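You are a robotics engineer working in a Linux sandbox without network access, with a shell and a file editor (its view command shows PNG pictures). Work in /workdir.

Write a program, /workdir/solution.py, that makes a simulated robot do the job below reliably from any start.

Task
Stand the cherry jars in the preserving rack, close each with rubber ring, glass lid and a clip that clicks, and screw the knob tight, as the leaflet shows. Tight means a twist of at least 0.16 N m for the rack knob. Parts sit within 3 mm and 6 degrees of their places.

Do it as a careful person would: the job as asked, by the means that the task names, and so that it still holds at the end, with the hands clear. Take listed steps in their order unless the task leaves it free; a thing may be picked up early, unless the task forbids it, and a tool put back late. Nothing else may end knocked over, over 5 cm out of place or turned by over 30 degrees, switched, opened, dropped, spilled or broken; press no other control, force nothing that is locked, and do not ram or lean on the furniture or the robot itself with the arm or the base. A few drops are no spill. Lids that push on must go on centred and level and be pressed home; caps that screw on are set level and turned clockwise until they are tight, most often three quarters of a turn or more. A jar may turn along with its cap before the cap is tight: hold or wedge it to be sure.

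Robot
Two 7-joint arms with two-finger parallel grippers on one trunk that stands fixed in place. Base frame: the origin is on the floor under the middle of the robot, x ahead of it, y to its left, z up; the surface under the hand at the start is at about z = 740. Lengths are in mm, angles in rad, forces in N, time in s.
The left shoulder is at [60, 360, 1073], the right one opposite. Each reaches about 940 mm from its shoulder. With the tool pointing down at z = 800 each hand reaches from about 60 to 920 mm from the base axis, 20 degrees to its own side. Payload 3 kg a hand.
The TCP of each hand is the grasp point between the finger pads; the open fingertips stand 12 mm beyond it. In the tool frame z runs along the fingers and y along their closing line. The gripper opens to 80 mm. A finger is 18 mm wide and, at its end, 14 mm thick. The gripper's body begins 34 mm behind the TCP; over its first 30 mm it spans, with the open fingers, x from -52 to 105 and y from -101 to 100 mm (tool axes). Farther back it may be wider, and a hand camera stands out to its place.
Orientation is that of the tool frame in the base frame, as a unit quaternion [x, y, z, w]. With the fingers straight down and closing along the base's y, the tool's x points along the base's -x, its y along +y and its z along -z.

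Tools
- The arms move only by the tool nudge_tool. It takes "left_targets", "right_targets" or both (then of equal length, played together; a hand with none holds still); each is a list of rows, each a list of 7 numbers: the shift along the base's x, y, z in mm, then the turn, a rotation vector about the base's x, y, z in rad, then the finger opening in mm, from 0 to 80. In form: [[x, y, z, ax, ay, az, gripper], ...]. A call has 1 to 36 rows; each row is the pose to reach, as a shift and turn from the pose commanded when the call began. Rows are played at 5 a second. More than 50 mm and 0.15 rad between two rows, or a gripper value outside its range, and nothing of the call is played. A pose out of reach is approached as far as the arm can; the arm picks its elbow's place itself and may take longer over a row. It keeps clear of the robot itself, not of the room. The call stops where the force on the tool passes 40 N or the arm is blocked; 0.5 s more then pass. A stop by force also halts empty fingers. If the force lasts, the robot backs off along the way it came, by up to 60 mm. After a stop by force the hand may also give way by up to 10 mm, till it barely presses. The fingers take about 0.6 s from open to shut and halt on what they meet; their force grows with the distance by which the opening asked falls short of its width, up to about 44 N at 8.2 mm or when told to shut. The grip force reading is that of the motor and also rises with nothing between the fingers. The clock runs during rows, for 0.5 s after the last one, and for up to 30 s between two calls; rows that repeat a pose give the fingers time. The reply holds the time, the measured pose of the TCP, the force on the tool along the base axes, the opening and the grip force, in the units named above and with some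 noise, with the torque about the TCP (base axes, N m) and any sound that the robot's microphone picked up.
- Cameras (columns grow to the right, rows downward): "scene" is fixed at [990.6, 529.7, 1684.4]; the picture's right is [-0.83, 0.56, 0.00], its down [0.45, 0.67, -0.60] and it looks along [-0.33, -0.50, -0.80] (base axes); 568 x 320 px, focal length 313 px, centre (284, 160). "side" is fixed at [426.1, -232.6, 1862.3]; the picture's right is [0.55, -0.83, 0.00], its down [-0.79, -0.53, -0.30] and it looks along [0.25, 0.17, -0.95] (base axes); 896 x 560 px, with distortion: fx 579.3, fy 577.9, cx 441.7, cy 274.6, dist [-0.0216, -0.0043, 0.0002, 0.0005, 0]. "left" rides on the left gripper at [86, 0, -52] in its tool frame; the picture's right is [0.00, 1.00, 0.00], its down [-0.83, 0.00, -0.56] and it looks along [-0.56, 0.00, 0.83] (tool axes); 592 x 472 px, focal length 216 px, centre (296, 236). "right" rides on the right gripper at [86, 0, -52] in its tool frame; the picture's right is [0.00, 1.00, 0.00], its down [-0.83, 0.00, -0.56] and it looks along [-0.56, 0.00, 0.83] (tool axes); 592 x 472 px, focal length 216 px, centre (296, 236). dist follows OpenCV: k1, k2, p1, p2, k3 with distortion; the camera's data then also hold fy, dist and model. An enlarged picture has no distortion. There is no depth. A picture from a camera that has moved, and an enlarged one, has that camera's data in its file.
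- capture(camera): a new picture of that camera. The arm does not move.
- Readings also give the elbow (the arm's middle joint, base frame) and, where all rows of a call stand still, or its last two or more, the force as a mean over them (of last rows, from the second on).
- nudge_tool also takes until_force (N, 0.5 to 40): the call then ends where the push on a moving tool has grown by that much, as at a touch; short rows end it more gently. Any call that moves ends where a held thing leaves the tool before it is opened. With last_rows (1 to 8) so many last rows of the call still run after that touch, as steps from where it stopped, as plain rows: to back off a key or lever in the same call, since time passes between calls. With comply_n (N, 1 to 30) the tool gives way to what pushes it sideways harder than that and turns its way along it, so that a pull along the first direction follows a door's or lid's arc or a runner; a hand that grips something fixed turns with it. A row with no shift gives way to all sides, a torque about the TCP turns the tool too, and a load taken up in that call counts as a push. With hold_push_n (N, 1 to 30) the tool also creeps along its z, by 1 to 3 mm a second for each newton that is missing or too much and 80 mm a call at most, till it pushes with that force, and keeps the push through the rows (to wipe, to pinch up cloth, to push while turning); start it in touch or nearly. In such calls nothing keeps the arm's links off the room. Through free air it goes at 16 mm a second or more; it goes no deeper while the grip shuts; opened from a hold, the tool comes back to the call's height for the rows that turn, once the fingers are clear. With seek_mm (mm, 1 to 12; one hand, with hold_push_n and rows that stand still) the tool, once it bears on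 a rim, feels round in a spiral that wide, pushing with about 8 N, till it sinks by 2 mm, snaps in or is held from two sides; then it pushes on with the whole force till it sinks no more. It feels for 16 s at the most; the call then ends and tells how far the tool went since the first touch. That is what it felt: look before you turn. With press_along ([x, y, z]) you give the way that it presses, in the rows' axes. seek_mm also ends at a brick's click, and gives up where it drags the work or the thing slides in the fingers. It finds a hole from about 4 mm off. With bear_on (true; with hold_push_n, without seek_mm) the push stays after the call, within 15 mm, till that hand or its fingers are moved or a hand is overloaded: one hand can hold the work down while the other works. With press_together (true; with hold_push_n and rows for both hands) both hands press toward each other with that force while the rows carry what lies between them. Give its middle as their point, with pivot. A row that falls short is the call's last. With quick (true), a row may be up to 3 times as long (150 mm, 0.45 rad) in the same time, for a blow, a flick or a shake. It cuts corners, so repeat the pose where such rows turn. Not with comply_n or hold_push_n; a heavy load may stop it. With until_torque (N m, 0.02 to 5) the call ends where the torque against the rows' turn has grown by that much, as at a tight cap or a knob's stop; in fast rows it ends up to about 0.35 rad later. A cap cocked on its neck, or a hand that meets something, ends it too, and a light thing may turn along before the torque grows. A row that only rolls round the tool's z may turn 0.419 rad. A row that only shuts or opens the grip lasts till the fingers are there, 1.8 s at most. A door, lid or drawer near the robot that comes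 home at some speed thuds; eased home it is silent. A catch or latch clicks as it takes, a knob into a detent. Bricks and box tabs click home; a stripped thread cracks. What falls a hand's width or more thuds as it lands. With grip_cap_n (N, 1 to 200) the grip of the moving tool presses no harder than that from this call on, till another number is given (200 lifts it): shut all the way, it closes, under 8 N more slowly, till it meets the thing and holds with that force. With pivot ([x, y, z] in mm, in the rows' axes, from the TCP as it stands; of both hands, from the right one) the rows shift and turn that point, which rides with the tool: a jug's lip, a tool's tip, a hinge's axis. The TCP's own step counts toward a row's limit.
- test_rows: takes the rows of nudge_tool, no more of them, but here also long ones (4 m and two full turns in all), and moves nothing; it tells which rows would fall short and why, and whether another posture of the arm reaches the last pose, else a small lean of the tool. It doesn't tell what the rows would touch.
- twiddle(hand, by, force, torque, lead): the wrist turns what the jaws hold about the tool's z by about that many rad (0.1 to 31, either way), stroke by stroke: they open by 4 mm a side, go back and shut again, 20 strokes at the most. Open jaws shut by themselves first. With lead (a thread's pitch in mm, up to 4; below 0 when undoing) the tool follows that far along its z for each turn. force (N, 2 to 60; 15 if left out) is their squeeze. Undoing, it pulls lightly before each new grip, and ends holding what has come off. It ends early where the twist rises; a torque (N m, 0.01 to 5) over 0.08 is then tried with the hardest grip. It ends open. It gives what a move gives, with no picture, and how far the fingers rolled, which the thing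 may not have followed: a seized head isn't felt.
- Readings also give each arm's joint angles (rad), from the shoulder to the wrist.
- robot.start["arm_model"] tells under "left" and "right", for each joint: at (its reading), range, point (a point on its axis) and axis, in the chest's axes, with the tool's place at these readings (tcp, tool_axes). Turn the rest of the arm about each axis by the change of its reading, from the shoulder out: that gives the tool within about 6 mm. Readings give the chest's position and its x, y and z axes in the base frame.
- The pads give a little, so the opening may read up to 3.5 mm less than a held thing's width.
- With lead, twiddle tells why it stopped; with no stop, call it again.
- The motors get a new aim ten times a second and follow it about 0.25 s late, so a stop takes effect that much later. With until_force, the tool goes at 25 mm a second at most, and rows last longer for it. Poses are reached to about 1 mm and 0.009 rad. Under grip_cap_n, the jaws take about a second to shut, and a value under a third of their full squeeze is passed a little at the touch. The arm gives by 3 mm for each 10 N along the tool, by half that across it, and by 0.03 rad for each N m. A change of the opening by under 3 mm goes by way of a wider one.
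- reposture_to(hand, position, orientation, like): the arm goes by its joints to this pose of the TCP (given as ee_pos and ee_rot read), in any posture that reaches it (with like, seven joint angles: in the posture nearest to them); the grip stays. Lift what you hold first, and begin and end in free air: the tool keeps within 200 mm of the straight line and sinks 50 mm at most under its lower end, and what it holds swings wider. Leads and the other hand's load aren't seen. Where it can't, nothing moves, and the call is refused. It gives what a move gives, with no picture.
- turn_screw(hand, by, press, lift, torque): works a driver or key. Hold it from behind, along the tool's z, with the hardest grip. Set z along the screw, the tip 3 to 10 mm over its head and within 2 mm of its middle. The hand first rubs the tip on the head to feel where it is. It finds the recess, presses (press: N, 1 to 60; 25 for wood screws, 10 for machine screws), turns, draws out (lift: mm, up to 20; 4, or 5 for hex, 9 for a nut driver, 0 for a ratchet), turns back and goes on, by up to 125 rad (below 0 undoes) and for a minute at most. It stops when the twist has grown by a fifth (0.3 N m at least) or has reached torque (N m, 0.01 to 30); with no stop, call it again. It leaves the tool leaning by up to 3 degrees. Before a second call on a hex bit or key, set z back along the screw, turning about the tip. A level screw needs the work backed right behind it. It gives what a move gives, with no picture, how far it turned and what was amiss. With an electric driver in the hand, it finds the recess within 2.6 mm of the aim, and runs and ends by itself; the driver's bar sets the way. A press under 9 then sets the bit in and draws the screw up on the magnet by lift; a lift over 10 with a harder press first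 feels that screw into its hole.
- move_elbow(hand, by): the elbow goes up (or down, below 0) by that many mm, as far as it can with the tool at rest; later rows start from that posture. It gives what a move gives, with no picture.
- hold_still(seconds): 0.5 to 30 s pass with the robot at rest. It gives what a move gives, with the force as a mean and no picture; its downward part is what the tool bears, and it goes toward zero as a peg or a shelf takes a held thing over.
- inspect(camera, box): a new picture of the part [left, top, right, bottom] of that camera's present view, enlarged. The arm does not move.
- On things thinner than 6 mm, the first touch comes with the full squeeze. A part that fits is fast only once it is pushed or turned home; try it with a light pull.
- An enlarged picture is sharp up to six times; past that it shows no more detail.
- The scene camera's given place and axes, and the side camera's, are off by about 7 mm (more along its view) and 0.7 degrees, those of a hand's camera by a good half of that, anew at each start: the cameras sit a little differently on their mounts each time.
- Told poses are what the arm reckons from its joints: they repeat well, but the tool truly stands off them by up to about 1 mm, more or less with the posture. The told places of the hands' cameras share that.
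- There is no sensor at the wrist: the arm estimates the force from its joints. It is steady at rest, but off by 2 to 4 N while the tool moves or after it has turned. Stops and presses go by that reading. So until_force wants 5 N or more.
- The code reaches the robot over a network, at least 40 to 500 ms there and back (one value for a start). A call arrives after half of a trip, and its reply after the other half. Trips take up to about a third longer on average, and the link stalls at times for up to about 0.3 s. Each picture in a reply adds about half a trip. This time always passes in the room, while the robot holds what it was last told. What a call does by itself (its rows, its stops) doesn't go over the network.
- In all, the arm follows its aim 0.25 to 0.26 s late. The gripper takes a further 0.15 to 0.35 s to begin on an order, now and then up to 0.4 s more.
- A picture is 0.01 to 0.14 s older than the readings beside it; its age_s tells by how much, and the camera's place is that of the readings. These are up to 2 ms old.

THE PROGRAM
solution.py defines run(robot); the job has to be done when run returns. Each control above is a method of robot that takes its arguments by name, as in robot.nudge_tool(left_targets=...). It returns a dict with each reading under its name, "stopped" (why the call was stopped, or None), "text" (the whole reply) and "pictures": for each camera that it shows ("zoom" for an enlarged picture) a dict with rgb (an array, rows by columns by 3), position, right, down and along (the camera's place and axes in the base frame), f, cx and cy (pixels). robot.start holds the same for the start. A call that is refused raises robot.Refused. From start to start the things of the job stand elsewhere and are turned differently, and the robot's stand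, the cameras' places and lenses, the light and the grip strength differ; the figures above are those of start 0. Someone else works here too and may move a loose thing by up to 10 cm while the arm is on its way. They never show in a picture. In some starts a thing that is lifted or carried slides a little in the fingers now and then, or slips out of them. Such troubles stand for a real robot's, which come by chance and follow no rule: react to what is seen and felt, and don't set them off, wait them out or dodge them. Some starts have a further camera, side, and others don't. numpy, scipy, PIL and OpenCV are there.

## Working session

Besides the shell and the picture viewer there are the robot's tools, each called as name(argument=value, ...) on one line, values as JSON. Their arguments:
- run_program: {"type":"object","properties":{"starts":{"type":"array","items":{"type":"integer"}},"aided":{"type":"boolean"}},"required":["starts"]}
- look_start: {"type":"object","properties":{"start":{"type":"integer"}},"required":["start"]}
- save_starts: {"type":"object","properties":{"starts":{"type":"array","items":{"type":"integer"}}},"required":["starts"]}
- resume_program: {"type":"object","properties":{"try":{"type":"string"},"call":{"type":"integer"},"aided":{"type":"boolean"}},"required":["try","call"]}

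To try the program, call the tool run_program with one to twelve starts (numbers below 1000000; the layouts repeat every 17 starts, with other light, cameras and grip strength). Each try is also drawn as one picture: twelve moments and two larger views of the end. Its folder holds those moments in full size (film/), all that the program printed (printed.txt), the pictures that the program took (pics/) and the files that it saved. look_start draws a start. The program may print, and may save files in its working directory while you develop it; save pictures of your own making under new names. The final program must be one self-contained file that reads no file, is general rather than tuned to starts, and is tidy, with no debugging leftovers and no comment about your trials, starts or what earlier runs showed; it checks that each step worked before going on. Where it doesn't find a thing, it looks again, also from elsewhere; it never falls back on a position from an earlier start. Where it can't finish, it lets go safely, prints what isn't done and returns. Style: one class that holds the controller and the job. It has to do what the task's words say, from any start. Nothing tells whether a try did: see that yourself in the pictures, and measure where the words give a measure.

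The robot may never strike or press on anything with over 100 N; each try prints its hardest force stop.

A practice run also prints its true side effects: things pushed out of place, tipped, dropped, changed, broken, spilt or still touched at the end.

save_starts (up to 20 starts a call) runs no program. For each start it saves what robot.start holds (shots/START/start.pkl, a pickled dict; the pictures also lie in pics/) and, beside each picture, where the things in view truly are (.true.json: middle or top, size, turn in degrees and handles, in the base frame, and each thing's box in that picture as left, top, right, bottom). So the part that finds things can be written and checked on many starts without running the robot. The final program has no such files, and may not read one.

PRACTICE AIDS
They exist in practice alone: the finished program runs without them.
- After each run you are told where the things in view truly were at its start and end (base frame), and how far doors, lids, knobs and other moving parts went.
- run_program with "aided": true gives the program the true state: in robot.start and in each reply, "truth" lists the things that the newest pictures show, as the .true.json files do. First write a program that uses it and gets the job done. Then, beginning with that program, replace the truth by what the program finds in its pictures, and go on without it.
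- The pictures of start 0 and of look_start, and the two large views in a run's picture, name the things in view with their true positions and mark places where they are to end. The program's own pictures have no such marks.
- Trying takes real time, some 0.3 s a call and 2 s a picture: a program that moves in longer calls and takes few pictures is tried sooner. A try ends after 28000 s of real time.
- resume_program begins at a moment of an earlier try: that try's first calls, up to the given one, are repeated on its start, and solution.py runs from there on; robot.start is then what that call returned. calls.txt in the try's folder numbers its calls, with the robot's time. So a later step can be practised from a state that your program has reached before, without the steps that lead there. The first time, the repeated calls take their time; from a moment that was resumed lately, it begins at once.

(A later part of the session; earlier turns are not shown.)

run_program(starts=[5,16,60,51,45,53,54,56,58,61,62,69])

```text
start 5: the program ran to its end; ended at 1377 s after 461 calls; force stops 0; side effects: none; picture: runs/018_start5/film.png
truly, at the start (base frame, mm): preserving rack middle [523.0, 4.0, 813.0], turned -83.0 degrees; small cherry jar middle [591.0, 287.0, 780.0], turned -79.0 degrees; rubber jar ring middle [383.0, -174.0, 757.0], turned -15.0 degrees; glass jar lid middle [701.0, 54.0, 746.0], turned -35.0 degrees; small cherry jar middle [491.0, 421.0, 780.0], turned -19.0 degrees; rubber jar ring middle [377.0, -247.0, 757.0], turned 5.0 degrees; glass jar lid middle [484.0, -174.0, 746.0], turned -177.0 degrees; small cherry jar middle [427.0, 235.0, 780.0], turned 132.0 degrees; rubber jar ring middle [370.0, -322.0, 757.0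], turned 0.0 degrees; glass jar lid middle [627.0, -246.0, 746.0], turned -141.0 degrees; small cherry jar middle [338.0, 315.0, 780.0], turned -99.0 degrees; rubber jar ring middle [363.0, -398.0, 757.0], turned -20.0 degrees; glass jar lid middle [568.0, -339.0, 746.0], turned -39.0 degrees; spring clip middle [613.0, 192.0, 761.0], turned -76.0 degrees; spring clip middle [456.0, 325.0, 761.0], turned 41.0 degrees; spring clip middle [633.0, 391.0, 761.0], turned -157.0 degrees
truly, at the end (base frame, mm): preserving rack middle [522.0, 3.0, 813.0], turned -83.0 degrees; small cherry jar middle [562.0, 54.0, 784.0], turned -142.0 degrees; rubber jar ring middle [473.0, 40.0, 817.0], turned -25.0 degrees; glass jar lid middle [469.0, 42.0, 825.0], turned -56.0 degrees; small cherry jar middle [575.0, -36.0, 784.0], turned -21.0 degrees; rubber jar ring middle [566.0, 57.0, 817.0], turned 42.0 degrees; glass jar lid middle [484.0, -50.0, 825.0], turned 151.0 degrees; small cherry jar middle [470.0, 42.0, 784.0], turned 90.0 degrees; rubber jar ring middle [487.0, -46.0, 817.0], turned 40.0 degrees; glass jar lid middle [575.0, -36.0, 825.0], turned -142.0 degrees; small cherry jar middle [484.0, -49.0, 784.0], turned -81.0 degrees; rubber jar ring middle [571.0, -34.0, 817.0], turned 152.0 degrees; glass jar lid middle [563.0, 53.0, 825.0], turned -31.0 degrees; spring clip middle [484.0, -49.0, 826.0], turned -81.0 degrees; spring clip middle [470.0, 42.0, 826.0], turned 98.0 degrees; spring clip middle [562.0, 54.0, 826.0], turned 99.0 degrees
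setback 76 the lying clip is not where it was seen

start 16: the program ran to its end; ended at 1272 s after 500 calls; force stops 0; side effects: none; picture: runs/018_start16/film.png
truly, at the start (base frame, mm): preserving rack middle [668.0, -50.0, 813.0], turned -90.0 degrees; small cherry jar middle [700.0, 162.0, 780.0], turned -128.0 degrees; rubber jar ring middle [557.0, -283.0, 757.0], turned -15.0 degrees; glass jar lid middle [697.0, -232.0, 746.0], turned -50.0 degrees; small cherry jar middle [830.0, 38.0, 780.0], turned -64.0 degrees; rubber jar ring middle [551.0, -356.0, 757.0], turned 5.0 degrees; glass jar lid middle [823.0, -153.0, 746.0], turned -146.0 degrees; small cherry jar middle [658.0, 352.0, 780.0], turned -155.0 degrees; rubber jar ring middle [545.0, -431.0, 757.0], turned 0.0 degrees; glass jar lid middle [722.0, -333.0, 746.0], turned -177.0 degrees; small cherry jar middle [516.0, 52.0, 780.0], turned -21.0 degrees; rubber jar ring middle [538.0, -507.0, 757.0], turned -20.0 degrees; glass jar lid middle [664.0, -523.0, 746.0], turned 2.0 degrees; spring clip middle [569.0, 208.0, 761.0], turned 61.0 degrees; spring clip middle [792.0, 154.0, 761.0], turned 162.0 degrees; spring clip middle [880.0, 177.0, 761.0], turned 58.0 degrees
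truly, at the end (base frame, mm): preserving rack middle [668.0, -50.0, 813.0], turned -90.0 degrees; small cherry jar middle [622.0, -5.0, 784.0], turned -107.0 degrees; rubber jar ring middle [618.0, -2.0, 817.0], turned 147.0 degrees; glass jar lid middle [623.0, -97.0, 825.0], turned -81.0 degrees; small cherry jar middle [623.0, -97.0, 784.0], turned -34.0 degrees; rubber jar ring middle [719.0, -1.0, 817.0], turned 34.0 degrees; glass jar lid middle [622.0, -6.0, 825.0], turned -166.0 degrees; small cherry jar middle [714.0, -4.0, 784.0], turned 115.0 degrees; rubber jar ring middle [627.0, -94.0, 817.0], turned 31.0 degrees; glass jar lid middle [715.0, -96.0, 825.0], turned -177.0 degrees; small cherry jar middle [714.0, -96.0, 784.0], turned -60.0 degrees; rubber jar ring middle [711.0, -93.0, 817.0], turned 144.0 degrees; glass jar lid middle [715.0, -3.0, 825.0], turned 27.0 degrees; spring clip middle [714.0, -96.0, 826.0], turned 89.0 degrees; spring clip middle [622.0, -5.0, 826.0], turned 90.0 degrees; spring clip middle [623.0, -97.0, 826.0], turned 89.0 degrees
setback 442 the left hand did not get to its goal: stopped in row 1 (left hand): the held thing left the tool; the command

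start 60: the program ran to its end; ended at 1134 s after 416 calls; force stops 0; side effects: none; picture: runs/018_start60/film.png
truly, at the start (base frame, mm): preserving rack middle [681.0, -92.0, 813.0], turned -91.0 degrees; small cherry jar middle [617.0, 272.0, 780.0], turned 27.0 degrees; rubber jar ring middle [568.0, -278.0, 757.0], turned -6.0 degrees; glass jar lid middle [832.0, -407.0, 746.0], turned 95.0 degrees; small cherry jar middle [700.0, 145.0, 780.0], turned -169.0 degrees; rubber jar ring middle [572.0, -351.0, 757.0], turned 14.0 degrees; glass jar lid middle [834.0, -180.0, 746.0], turned 90.0 degrees; small cherry jar middle [872.0, 133.0, 780.0], turned -56.0 degrees; rubber jar ring middle [577.0, -426.0, 757.0], turned 9.0 degrees; glass jar lid middle [729.0, -296.0, 746.0], turned -80.0 degrees; small cherry jar middle [518.0, -151.0, 780.0], turned 132.0 degrees; rubber jar ring middle [582.0, -503.0, 757.0], turned -11.0 degrees; glass jar lid middle [816.0, -571.0, 746.0], turned -160.0 degrees; spring clip middle [683.0, 64.0, 761.0], turned 17.0 degrees; spring clip middle [517.0, 135.0, 761.0], turned -114.0 degrees; spring clip middle [522.0, 301.0, 761.0], turned -178.0 degrees
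truly, at the end (base frame, mm): preserving rack middle [681.0, -92.0, 813.0], turned -91.0 degrees; small cherry jar middle [729.0, -47.0, 784.0], turned -55.0 degrees; rubber jar ring middle [630.0, -134.0, 817.0], turned 145.0 degrees; glass jar lid middle [634.0, -136.0, 825.0], turned 95.0 degrees; small cherry jar middle [637.0, -45.0, 784.0], turned -146.0 degrees; rubber jar ring middle [733.0, -45.0, 817.0], turned 33.0 degrees; glass jar lid middle [727.0, -140.0, 825.0], turned 109.0 degrees; small cherry jar middle [635.0, -136.0, 784.0], turned -37.0 degrees; rubber jar ring middle [640.0, -42.0, 817.0], turned 31.0 degrees; glass jar lid middle [729.0, -47.0, 825.0], turned -91.0 degrees; small cherry jar middle [727.0, -139.0, 784.0], turned 110.0 degrees; rubber jar ring middle [723.0, -137.0, 817.0], turned 143.0 degrees; glass jar lid middle [636.0, -44.0, 825.0], turned -141.0 degrees; spring clip middle [637.0, -45.0, 826.0], turned 89.0 degrees; spring clip middle [727.0, -139.0, 826.0], turned -91.0 degrees; spring clip middle [635.0, -136.0, 826.0], turned -91.0 degrees
setback 83 the jar is not where it was seen

start 51: the program ran to its end; ended at 1306 s after 488 calls; force stops 0; side effects: none; picture: runs/018_start51/film.png
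truly, at the start (base frame, mm): preserving rack middle [697.0, 10.0, 813.0], turned -91.0 degrees; small cherry jar middle [534.0, 75.0, 780.0], turned -2.0 degrees; rubber jar ring middle [554.0, -222.0, 757.0], turned -13.0 degrees; glass jar lid middle [883.0, -150.0, 746.0], turned -10.0 degrees; small cherry jar middle [774.0, 397.0, 780.0], turned 148.0 degrees; rubber jar ring middle [550.0, -296.0, 757.0], turned 7.0 degrees; glass jar lid middle [666.0, -482.0, 746.0], turned -80.0 degrees; small cherry jar middle [627.0, 491.0, 780.0], turned 169.0 degrees; rubber jar ring middle [545.0, -371.0, 757.0], turned 2.0 degrees; glass jar lid middle [846.0, -319.0, 746.0], turned 149.0 degrees; small cherry jar middle [817.0, 266.0, 780.0], turned 169.0 degrees; rubber jar ring middle [541.0, -447.0, 757.0], turned -18.0 degrees; glass jar lid middle [688.0, -305.0, 746.0], turned -59.0 degrees; spring clip middle [529.0, -57.0, 761.0], turned 132.0 degrees; spring clip middle [713.0, 189.0, 761.0], turned -170.0 degrees; spring clip middle [841.0, 158.0, 761.0], turned -120.0 degrees
truly, at the end (base frame, mm): preserving rack middle [697.0, 10.0, 813.0], turned -91.0 degrees; small cherry jar middle [650.0, -34.0, 784.0], turned -44.0 degrees; rubber jar ring middle [749.0, 52.0, 817.0], turned -32.0 degrees; glass jar lid middle [745.0, 54.0, 825.0], turned -17.0 degrees; small cherry jar middle [742.0, -37.0, 784.0], turned 65.0 degrees; rubber jar ring middle [745.0, -35.0, 817.0], turned 27.0 degrees; glass jar lid middle [741.0, -37.0, 825.0], turned -68.0 degrees; small cherry jar middle [745.0, 55.0, 784.0], turned 153.0 degrees; rubber jar ring middle [654.0, -31.0, 817.0], turned 30.0 degrees; glass jar lid middle [650.0, -33.0, 825.0], turned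 148.0 degrees; small cherry jar middle [652.0, 58.0, 784.0], turned 177.0 degrees; rubber jar ring middle [648.0, 61.0, 817.0], turned 143.0 degrees; glass jar lid middle [651.0, 58.0, 825.0], turned -69.0 degrees; spring clip middle [650.0, -34.0, 826.0], turned 88.0 degrees; spring clip middle [652.0, 58.0, 826.0], turned -92.0 degrees; spring clip middle [742.0, -37.0, 826.0], turned -91.0 degrees
setback 107 the fingers met something on their way round the lying jar
setback 343 the right hand did not get clear: stopped in row 7 (right hand): the held thing left the tool; the commanded p

start 45: the program ran to its end; ended at 1070 s after 389 calls; force stops 0; side effects: none; picture: runs/018_start45/film.png
truly, at the start (base frame, mm): preserving rack middle [658.0, -8.0, 813.0], turned 12.0 degrees; small cherry jar middle [718.0, 360.0, 780.0], turned 38.0 degrees; rubber jar ring middle [453.0, -228.0, 757.0], turned -5.0 degrees; glass jar lid middle [579.0, -508.0, 746.0], turned -76.0 degrees; small cherry jar middle [685.0, 257.0, 780.0], turned 103.0 degrees; rubber jar ring middle [459.0, -302.0, 757.0], turned 15.0 degrees; glass jar lid middle [715.0, -457.0, 746.0], turned 127.0 degrees; small cherry jar middle [547.0, 215.0, 780.0], turned 22.0 degrees; rubber jar ring middle [465.0, -377.0, 757.0], turned 10.0 degrees; glass jar lid middle [637.0, -190.0, 746.0], turned -6.0 degrees; small cherry jar middle [893.0, 121.0, 780.0], turned -13.0 degrees; rubber jar ring middle [471.0, -453.0, 757.0], turned -10.0 degrees; glass jar lid middle [572.0, -281.0, 746.0], turned 143.0 degrees; spring clip middle [500.0, 284.0, 761.0], turned 4.0 degrees; spring clip middle [456.0, 146.0, 761.0], turned 64.0 degrees; spring clip middle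 [439.0, -68.0, 761.0], turned -25.0 degrees
truly, at the end (base frame, mm): preserving rack middle [658.0, -8.0, 813.0], turned 12.0 degrees; small cherry jar middle [714.0, -43.0, 784.0], turned 30.0 degrees; rubber jar ring middle [609.0, 25.0, 817.0], turned -21.0 degrees; glass jar lid middle [624.0, -63.0, 825.0], turned -44.0 degrees; small cherry jar middle [694.0, 46.0, 784.0], turned 35.0 degrees; rubber jar ring middle [627.0, -59.0, 817.0], turned 46.0 degrees; glass jar lid middle [694.0, 47.0, 825.0], turned 149.0 degrees; small cherry jar middle [623.0, -63.0, 784.0], turned 54.0 degrees; rubber jar ring middle [697.0, 50.0, 817.0], turned 44.0 degrees; glass jar lid middle [604.0, 27.0, 825.0], turned -45.0 degrees; small cherry jar middle [604.0, 27.0, 784.0], turned 67.0 degrees; rubber jar ring middle [710.0, -41.0, 817.0], turned 156.0 degrees; glass jar lid middle [714.0, -43.0, 825.0], turned 145.0 degrees; spring clip middle [604.0, 27.0, 826.0], turned 102.0 degrees; spring clip middle [694.0, 46.0, 826.0], turned 102.0 degrees; spring clip middle [623.0, -63.0, 826.0], turned 102.0 degrees
setback 100 the jar is not where it was seen

start 53: the program ran to its end; ended at 941 s after 368 calls; force stops 0; side effects: none; picture: runs/018_start53/film.png
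truly, at the start (base frame, mm): preserving rack middle [449.0, -79.0, 813.0], turned 77.0 degrees; small cherry jar middle [672.0, 85.0, 780.0], turned 60.0 degrees; rubber jar ring middle [435.0, -299.0, 757.0], turned -8.0 degrees; glass jar lid middle [571.0, -384.0, 746.0], turned 105.0 degrees; small cherry jar middle [393.0, 387.0, 780.0], turned -120.0 degrees; rubber jar ring middle [437.0, -373.0, 757.0], turned 12.0 degrees; glass jar lid middle [756.0, -424.0, 746.0], turned 137.0 degrees; small cherry jar middle [721.0, -89.0, 780.0], turned -99.0 degrees; rubber jar ring middle [440.0, -448.0, 757.0], turned 7.0 degrees; glass jar lid middle [624.0, -222.0, 746.0], turned -83.0 degrees; small cherry jar middle [489.0, 104.0, 780.0], turned 65.0 degrees; rubber jar ring middle [443.0, -525.0, 757.0], turned -13.0 degrees; glass jar lid middle [636.0, -470.0, 746.0], turned -96.0 degrees; spring clip middle [622.0, -10.0, 761.0], turned -5.0 degrees; spring clip middle [472.0, 291.0, 761.0], turned 117.0 degrees; spring clip middle [715.0, 195.0, 761.0], turned 26.0 degrees
truly, at the end (base frame, mm): preserving rack middle [449.0, -80.0, 813.0], turned 77.0 degrees; small cherry jar middle [394.0, -115.0, 784.0], turned 65.0 degrees; rubber jar ring middle [392.0, -112.0, 817.0], turned 133.0 degrees; glass jar lid middle [483.0, -136.0, 825.0], turned -178.0 degrees; small cherry jar middle [484.0, -136.0, 784.0], turned 136.0 degrees; rubber jar ring middle [488.0, -133.0, 817.0], turned 21.0 degrees; glass jar lid middle [395.0, -115.0, 825.0], turned -136.0 degrees; small cherry jar middle [505.0, -46.0, 784.0], turned -41.0 degrees; rubber jar ring middle [418.0, -24.0, 817.0], turned 18.0 degrees; glass jar lid middle [414.0, -26.0, 825.0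], turned -17.0 degrees; small cherry jar middle [415.0, -25.0, 784.0], turned 81.0 degrees; rubber jar ring middle [502.0, -42.0, 817.0], turned 132.0 degrees; glass jar lid middle [505.0, -46.0, 825.0], turned -8.0 degrees; spring clip middle [394.0, -115.0, 826.0], turned -103.0 degrees; spring clip middle [415.0, -25.0, 826.0], turned 78.0 degrees; spring clip middle [505.0, -46.0, 826.0], turned 77.0 degrees

start 54: the program ran to its end; ended at 915 s after 359 calls; force stops 0; side effects: none; picture: runs/018_start54/film.png
truly, at the start (base frame, mm): preserving rack middle [581.0, 3.0, 813.0], turned -93.0 degrees; small cherry jar middle [527.0, 185.0, 780.0], turned 39.0 degrees; rubber jar ring middle [424.0, -135.0, 757.0], turned -10.0 degrees; glass jar lid middle [574.0, -285.0, 746.0], turned 85.0 degrees; small cherry jar middle [679.0, 221.0, 780.0], turned -164.0 degrees; rubber jar ring middle [423.0, -209.0, 757.0], turned 10.0 degrees; glass jar lid middle [754.0, -146.0, 746.0], turned -10.0 degrees; small cherry jar middle [741.0, 26.0, 780.0], turned 60.0 degrees; rubber jar ring middle [423.0, -284.0, 757.0], turned 5.0 degrees; glass jar lid middle [519.0, -444.0, 746.0], turned -27.0 degrees; small cherry jar middle [411.0, 501.0, 780.0], turned 56.0 degrees; rubber jar ring middle [422.0, -360.0, 757.0], turned -15.0 degrees; glass jar lid middle [716.0, -260.0, 746.0], turned -38.0 degrees; spring clip middle [386.0, 20.0, 761.0], turned -92.0 degrees; spring clip middle [447.0, 185.0, 761.0], turned -101.0 degrees; spring clip middle [702.0, 383.0, 761.0], turned -18.0 degrees
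truly, at the end (base frame, mm): preserving rack middle [581.0, 3.0, 813.0], turned -93.0 degrees; small cherry jar middle [533.0, -40.0, 784.0], turned 56.0 degrees; rubber jar ring middle [537.0, -42.0, 817.0], turned -38.0 degrees; glass jar lid middle [538.0, 50.0, 825.0], turned 79.0 degrees; small cherry jar middle [625.0, -45.0, 784.0], turned 113.0 degrees; rubber jar ring middle [628.0, -42.0, 817.0], turned 30.0 degrees; glass jar lid middle [534.0, -39.0, 825.0], turned -33.0 degrees; small cherry jar middle [538.0, 51.0, 784.0], turned 87.0 degrees; rubber jar ring middle [542.0, 53.0, 817.0], turned 27.0 degrees; glass jar lid middle [631.0, 47.0, 825.0], turned -23.0 degrees; small cherry jar middle [631.0, 47.0, 784.0], turned 33.0 degrees; rubber jar ring middle [627.0, 49.0, 817.0], turned 139.0 degrees; glass jar lid middle [625.0, -45.0, 825.0], turned -53.0 degrees; spring clip middle [533.0, -40.0, 826.0], turned -95.0 degrees; spring clip middle [538.0, 51.0, 826.0], turned -94.0 degrees; spring clip middle [625.0, -45.0, 826.0], turned -94.0 degrees

start 56: the program ran to its end; ended at 1033 s after 375 calls; force stops 0; side effects: none; picture: runs/018_start56/film.png
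truly, at the start (base frame, mm): preserving rack middle [523.0, 4.0, 813.0], turned -83.0 degrees; small cherry jar middle [591.0, 287.0, 780.0], turned -79.0 degrees; rubber jar ring middle [383.0, -174.0, 757.0], turned -15.0 degrees; glass jar lid middle [701.0, 54.0, 746.0], turned -35.0 degrees; small cherry jar middle [491.0, 421.0, 780.0], turned -19.0 degrees; rubber jar ring middle [377.0, -247.0, 757.0], turned 5.0 degrees; glass jar lid middle [484.0, -174.0, 746.0], turned -177.0 degrees; small cherry jar middle [427.0, 235.0, 780.0], turned 132.0 degrees; rubber jar ring middle [370.0, -322.0, 757.0], turned 0.0 degrees; glass jar lid middle [627.0, -246.0, 746.0], turned -141.0 degrees; small cherry jar middle [338.0, 315.0, 780.0], turned -99.0 degrees; rubber jar ring middle [363.0, -398.0, 757.0], turned -20.0 degrees; glass jar lid middle [568.0, -339.0, 746.0], turned -39.0 degrees; spring clip middle [613.0, 192.0, 761.0], turned -76.0 degrees; spring clip middle [456.0, 325.0, 761.0], turned 41.0 degrees; spring clip middle [633.0, 391.0, 761.0], turned -157.0 degrees
truly, at the end (base frame, mm): preserving rack middle [523.0, 3.0, 813.0], turned -83.0 degrees; small cherry jar middle [483.0, -48.0, 784.0], turned -52.0 degrees; rubber jar ring middle [475.0, 41.0, 817.0], turned -26.0 degrees; glass jar lid middle [471.0, 43.0, 825.0], turned -57.0 degrees; small cherry jar middle [563.0, 56.0, 784.0], turned -89.0 degrees; rubber jar ring middle [566.0, 59.0, 817.0], turned 41.0 degrees; glass jar lid middle [483.0, -47.0, 825.0], turned 151.0 degrees; small cherry jar middle [471.0, 44.0, 784.0], turned 90.0 degrees; rubber jar ring middle [486.0, -44.0, 817.0], turned 39.0 degrees; glass jar lid middle [576.0, -35.0, 825.0], turned -144.0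 degrees; small cherry jar middle [575.0, -36.0, 784.0], turned 178.0 degrees; rubber jar ring middle [572.0, -32.0, 817.0], turned 151.0 degrees; glass jar lid middle [563.0, 56.0, 825.0], turned -31.0 degrees; spring clip middle [483.0, -48.0, 826.0], turned -83.0 degrees; spring clip middle [471.0, 44.0, 826.0], turned 98.0 degrees; spring clip middle [563.0, 56.0, 826.0], turned -82.0 degrees
setback 28 the jar is not where it was seen

start 58: the program ran to its end; ended at 967 s after 372 calls; force stops 0; side effects: none; picture: runs/018_start58/film.png
truly, at the start (base frame, mm): preserving rack middle [607.0, -101.0, 813.0], turned -91.0 degrees; small cherry jar middle [721.0, 236.0, 780.0], turned -119.0 degrees; rubber jar ring middle [517.0, -283.0, 757.0], turned -6.0 degrees; glass jar lid middle [627.0, -381.0, 746.0], turned -176.0 degrees; small cherry jar middle [741.0, 70.0, 780.0], turned 85.0 degrees; rubber jar ring middle [521.0, -357.0, 757.0], turned 14.0 degrees; glass jar lid middle [767.0, -423.0, 746.0], turned -97.0 degrees; small cherry jar middle [450.0, -63.0, 780.0], turned -171.0 degrees; rubber jar ring middle [526.0, -432.0, 757.0], turned 9.0 degrees; glass jar lid middle [662.0, -525.0, 746.0], turned -102.0 degrees; small cherry jar middle [595.0, 345.0, 780.0], turned 178.0 degrees; rubber jar ring middle [531.0, -508.0, 757.0], turned -11.0 degrees; glass jar lid middle [695.0, -279.0, 746.0], turned 117.0 degrees; spring clip middle [612.0, 211.0, 761.0], turned -60.0 degrees; spring clip middle [521.0, 86.0, 761.0], turned 21.0 degrees; spring clip middle [436.0, 294.0, 761.0], turned 41.0 degrees
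truly, at the end (base frame, mm): preserving rack middle [607.0, -101.0, 813.0], turned -91.0 degrees; small cherry jar middle [654.0, -57.0, 784.0], turned 160.0 degrees; rubber jar ring middle [558.0, -51.0, 817.0], turned 145.0 degrees; glass jar lid middle [653.0, -58.0, 825.0], turned -174.0 degrees; small cherry jar middle [563.0, -54.0, 784.0], turned 113.0 degrees; rubber jar ring middle [657.0, -55.0, 817.0], turned 28.0 degrees; glass jar lid middle [562.0, -54.0, 825.0], turned -88.0 degrees; small cherry jar middle [559.0, -147.0, 784.0], turned -134.0 degrees; rubber jar ring middle [563.0, -145.0, 817.0], turned 27.0 degrees; glass jar lid middle [652.0, -148.0, 825.0], turned -83.0 degrees; small cherry jar middle [652.0, -149.0, 784.0], turned 86.0 degrees; rubber jar ring middle [648.0, -145.0, 817.0], turned 143.0 degrees; glass jar lid middle [559.0, -148.0, 825.0], turned 135.0 degrees; spring clip middle [654.0, -57.0, 826.0], turned -91.0 degrees; spring clip middle [563.0, -54.0, 826.0], turned 89.0 degrees; spring clip middle [559.0, -147.0, 826.0], turned 88.0 degrees

start 61: the program ran to its end; ended at 1044 s after 369 calls; force stops 0; side effects: none; picture: runs/018_start61/film.png
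truly, at the start (base frame, mm): preserving rack middle [618.0, -150.0, 813.0], turned -90.0 degrees; small cherry jar middle [527.0, 232.0, 780.0], turned -180.0 degrees; rubber jar ring middle [474.0, -334.0, 757.0], turned 1.0 degrees; glass jar lid middle [640.0, -603.0, 746.0], turned -113.0 degrees; small cherry jar middle [650.0, 89.0, 780.0], turned 177.0 degrees; rubber jar ring middle [488.0, -406.0, 757.0], turned 21.0 degrees; glass jar lid middle [777.0, -223.0, 746.0], turned -4.0 degrees; small cherry jar middle [781.0, -108.0, 780.0], turned -75.0 degrees; rubber jar ring middle [502.0, -480.0, 757.0], turned 16.0 degrees; glass jar lid middle [442.0, -177.0, 746.0], turned -41.0 degrees; small cherry jar middle [736.0, 18.0, 780.0], turned 176.0 degrees; rubber jar ring middle [516.0, -556.0, 757.0], turned -4.0 degrees; glass jar lid middle [808.0, -517.0, 746.0], turned 97.0 degrees; spring clip middle [453.0, 7.0, 761.0], turned 94.0 degrees; spring clip middle [522.0, -18.0, 761.0], turned -166.0 degrees; spring clip middle [473.0, 354.0, 761.0], turned -115.0 degrees
truly, at the end (base frame, mm): preserving rack middle [618.0, -150.0, 813.0], turned -90.0 degrees; small cherry jar middle [664.0, -104.0, 784.0], turned -140.0 degrees; rubber jar ring middle [661.0, -102.0, 817.0], turned 146.0 degrees; glass jar lid middle [662.0, -196.0, 825.0], turned -94.0 degrees; small cherry jar middle [571.0, -197.0, 784.0], turned 167.0 degrees; rubber jar ring middle [575.0, -195.0, 817.0], turned 33.0 degrees; glass jar lid middle [664.0, -105.0, 825.0], turned -34.0 degrees; small cherry jar middle [663.0, -196.0, 784.0], turned -66.0 degrees; rubber jar ring middle [568.0, -107.0, 817.0], turned -151.0 degrees; glass jar lid middle [570.0, -197.0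, 825.0], turned -72.0 degrees; small cherry jar middle [572.0, -105.0, 784.0], turned 146.0 degrees; rubber jar ring middle [659.0, -193.0, 817.0], turned 143.0 degrees; glass jar lid middle [571.0, -106.0, 825.0], turned 104.0 degrees; spring clip middle [663.0, -196.0, 826.0], turned 89.0 degrees; spring clip middle [572.0, -105.0, 826.0], turned -91.0 degrees; spring clip middle [664.0, -104.0, 826.0], turned -91.0 degrees

start 62: the program ran to its end; ended at 1055 s after 378 calls; force stops 0; side effects: none; picture: runs/018_start62/film.png
truly, at the start (base frame, mm): preserving rack middle [658.0, -8.0, 813.0], turned 12.0 degrees; small cherry jar middle [718.0, 360.0, 780.0], turned 38.0 degrees; rubber jar ring middle [453.0, -228.0, 757.0], turned -5.0 degrees; glass jar lid middle [579.0, -508.0, 746.0], turned -76.0 degrees; small cherry jar middle [685.0, 257.0, 780.0], turned 103.0 degrees; rubber jar ring middle [459.0, -302.0, 757.0], turned 15.0 degrees; glass jar lid middle [715.0, -457.0, 746.0], turned 127.0 degrees; small cherry jar middle [547.0, 215.0, 780.0], turned 22.0 degrees; rubber jar ring middle [465.0, -377.0, 757.0], turned 10.0 degrees; glass jar lid middle [637.0, -190.0, 746.0], turned -6.0 degrees; small cherry jar middle [893.0, 121.0, 780.0], turned -13.0 degrees; rubber jar ring middle [471.0, -453.0, 757.0], turned -10.0 degrees; glass jar lid middle [572.0, -281.0, 746.0], turned 143.0 degrees; spring clip middle [500.0, 284.0, 761.0], turned 4.0 degrees; spring clip middle [456.0, 146.0, 761.0], turned 64.0 degrees; spring clip middle [439.0, -68.0, 761.0], turned -25.0 degrees
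truly, at the end (base frame, mm): preserving rack middle [658.0, -8.0, 813.0], turned 12.0 degrees; small cherry jar middle [712.0, -43.0, 784.0], turned 32.0 degrees; rubber jar ring middle [607.0, 25.0, 817.0], turned -22.0 degrees; glass jar lid middle [621.0, -63.0, 825.0], turned -44.0 degrees; small cherry jar middle [693.0, 46.0, 784.0], turned 36.0 degrees; rubber jar ring middle [625.0, -59.0, 817.0], turned 46.0 degrees; glass jar lid middle [693.0, 47.0, 825.0], turned 149.0 degrees; small cherry jar middle [622.0, -63.0, 784.0], turned 54.0 degrees; rubber jar ring middle [696.0, 50.0, 817.0], turned 43.0 degrees; glass jar lid middle [602.0, 28.0, 825.0], turned -45.0 degrees; small cherry jar middle [603.0, 27.0, 784.0], turned 10.0 degrees; rubber jar ring middle [708.0, -40.0, 817.0], turned 156.0 degrees; glass jar lid middle [712.0, -44.0, 825.0], turned 146.0 degrees; spring clip middle [603.0, 27.0, 826.0], turned 102.0 degrees; spring clip middle [693.0, 46.0, 826.0], turned 102.0 degrees; spring clip middle [622.0, -63.0, 826.0], turned 102.0 degrees

start 69: the program ran to its end; ended at 1309 s after 451 calls; force stops 1, the hardest at 40 N; side effects: pj rack on the floor; picture: runs/018_start69/film.png
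truly, at the start (base frame, mm): preserving rack middle [804.0, -71.0, 813.0], turned -67.0 degrees; small cherry jar middle [908.0, 297.0, 780.0], turned 97.0 degrees; rubber jar ring middle [565.0, -188.0, 757.0], turned -11.0 degrees; glass jar lid middle [897.0, -365.0, 746.0], turned 165.0 degrees; small cherry jar middle [644.0, 128.0, 780.0], turned -180.0 degrees; rubber jar ring middle [563.0, -261.0, 757.0], turned 9.0 degrees; glass jar lid middle [873.0, -271.0, 746.0], turned 49.0 degrees; small cherry jar middle [695.0, 306.0, 780.0], turned 77.0 degrees; rubber jar ring middle [562.0, -337.0, 757.0], turned 4.0 degrees; glass jar lid middle [622.0, 9.0, 746.0], turned -13.0 degrees; small cherry jar middle [592.0, 226.0, 780.0], turned -130.0 degrees; rubber jar ring middle [560.0, -413.0, 757.0], turned -16.0 degrees; glass jar lid middle [727.0, -301.0, 746.0], turned -67.0 degrees; spring clip middle [512.0, 287.0, 761.0], turned 127.0 degrees; spring clip middle [853.0, 201.0, 761.0], turned -74.0 degrees; spring clip middle [612.0, 395.0, 761.0], turned 83.0 degrees
truly, at the end (base frame, mm): preserving rack middle [243.0, -306.0, 73.0], turned -53.0 degrees; small cherry jar middle [908.0, 297.0, 780.0], turned 97.0 degrees; rubber jar ring middle [565.0, -188.0, 757.0], turned -11.0 degrees; glass jar lid middle [897.0, -365.0, 746.0], turned 165.0 degrees; small cherry jar middle [683.0, -546.0, 780.0], turned 82.0 degrees; rubber jar ring middle [560.0, -260.0, 757.0], turned 10.0 degrees; glass jar lid middle [873.0, -271.0, 746.0], turned 49.0 degrees; small cherry jar middle [695.0, 306.0, 780.0], turned 77.0 degrees; rubber jar ring middle [562.0, -336.0, 757.0], turned 4.0 degrees; glass jar lid middle [622.0, 9.0, 746.0], turned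 -13.0 degrees; small cherry jar middle [730.0, 445.0, 780.0], turned -90.0 degrees; rubber jar ring middle [559.0, -417.0, 757.0], turned -18.0 degrees; glass jar lid middle [727.0, -301.0, 746.0], turned -67.0 degrees; spring clip middle [589.0, 143.0, 761.0], turned 120.0 degrees; spring clip middle [853.0, 201.0, 761.0], turned -74.0 degrees; spring clip middle [630.0, 445.0, 761.0], turned 80.0 degrees
setback 48 the right hand did not get to its goal: stopped in row 2 (right hand): the force on the tool changed by as muc
setback 79 the right hand did not get to its goal: stopped in row 4 (right hand): the force on the tool passed its limit 
setback 117 the jar does not go onto its seat
setback 140 no lying clip is where a hand can take it
setback 154 no lying clip is where a hand can take it
setback 167 no lying clip is where a hand can take it
setback 180 no lying clip is where a hand can take it
setback 193 no lying clip is where a hand can take it
setback 207 no lying clip is where a hand can take it
setback 225 the rack is not where it was seen
setback 239 no lying clip is where a hand can take it
setback 273 the jar does not go onto its seat
setback 333 the jar does not go onto its seat
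setback 393 the jar does not go onto its seat
setback 438 the jar does not go onto its seat
Not done:
4 x jar, 4 x ring, 4 x lid, 4 x clip, 1 x knob
the jar does not go onto its seat
```

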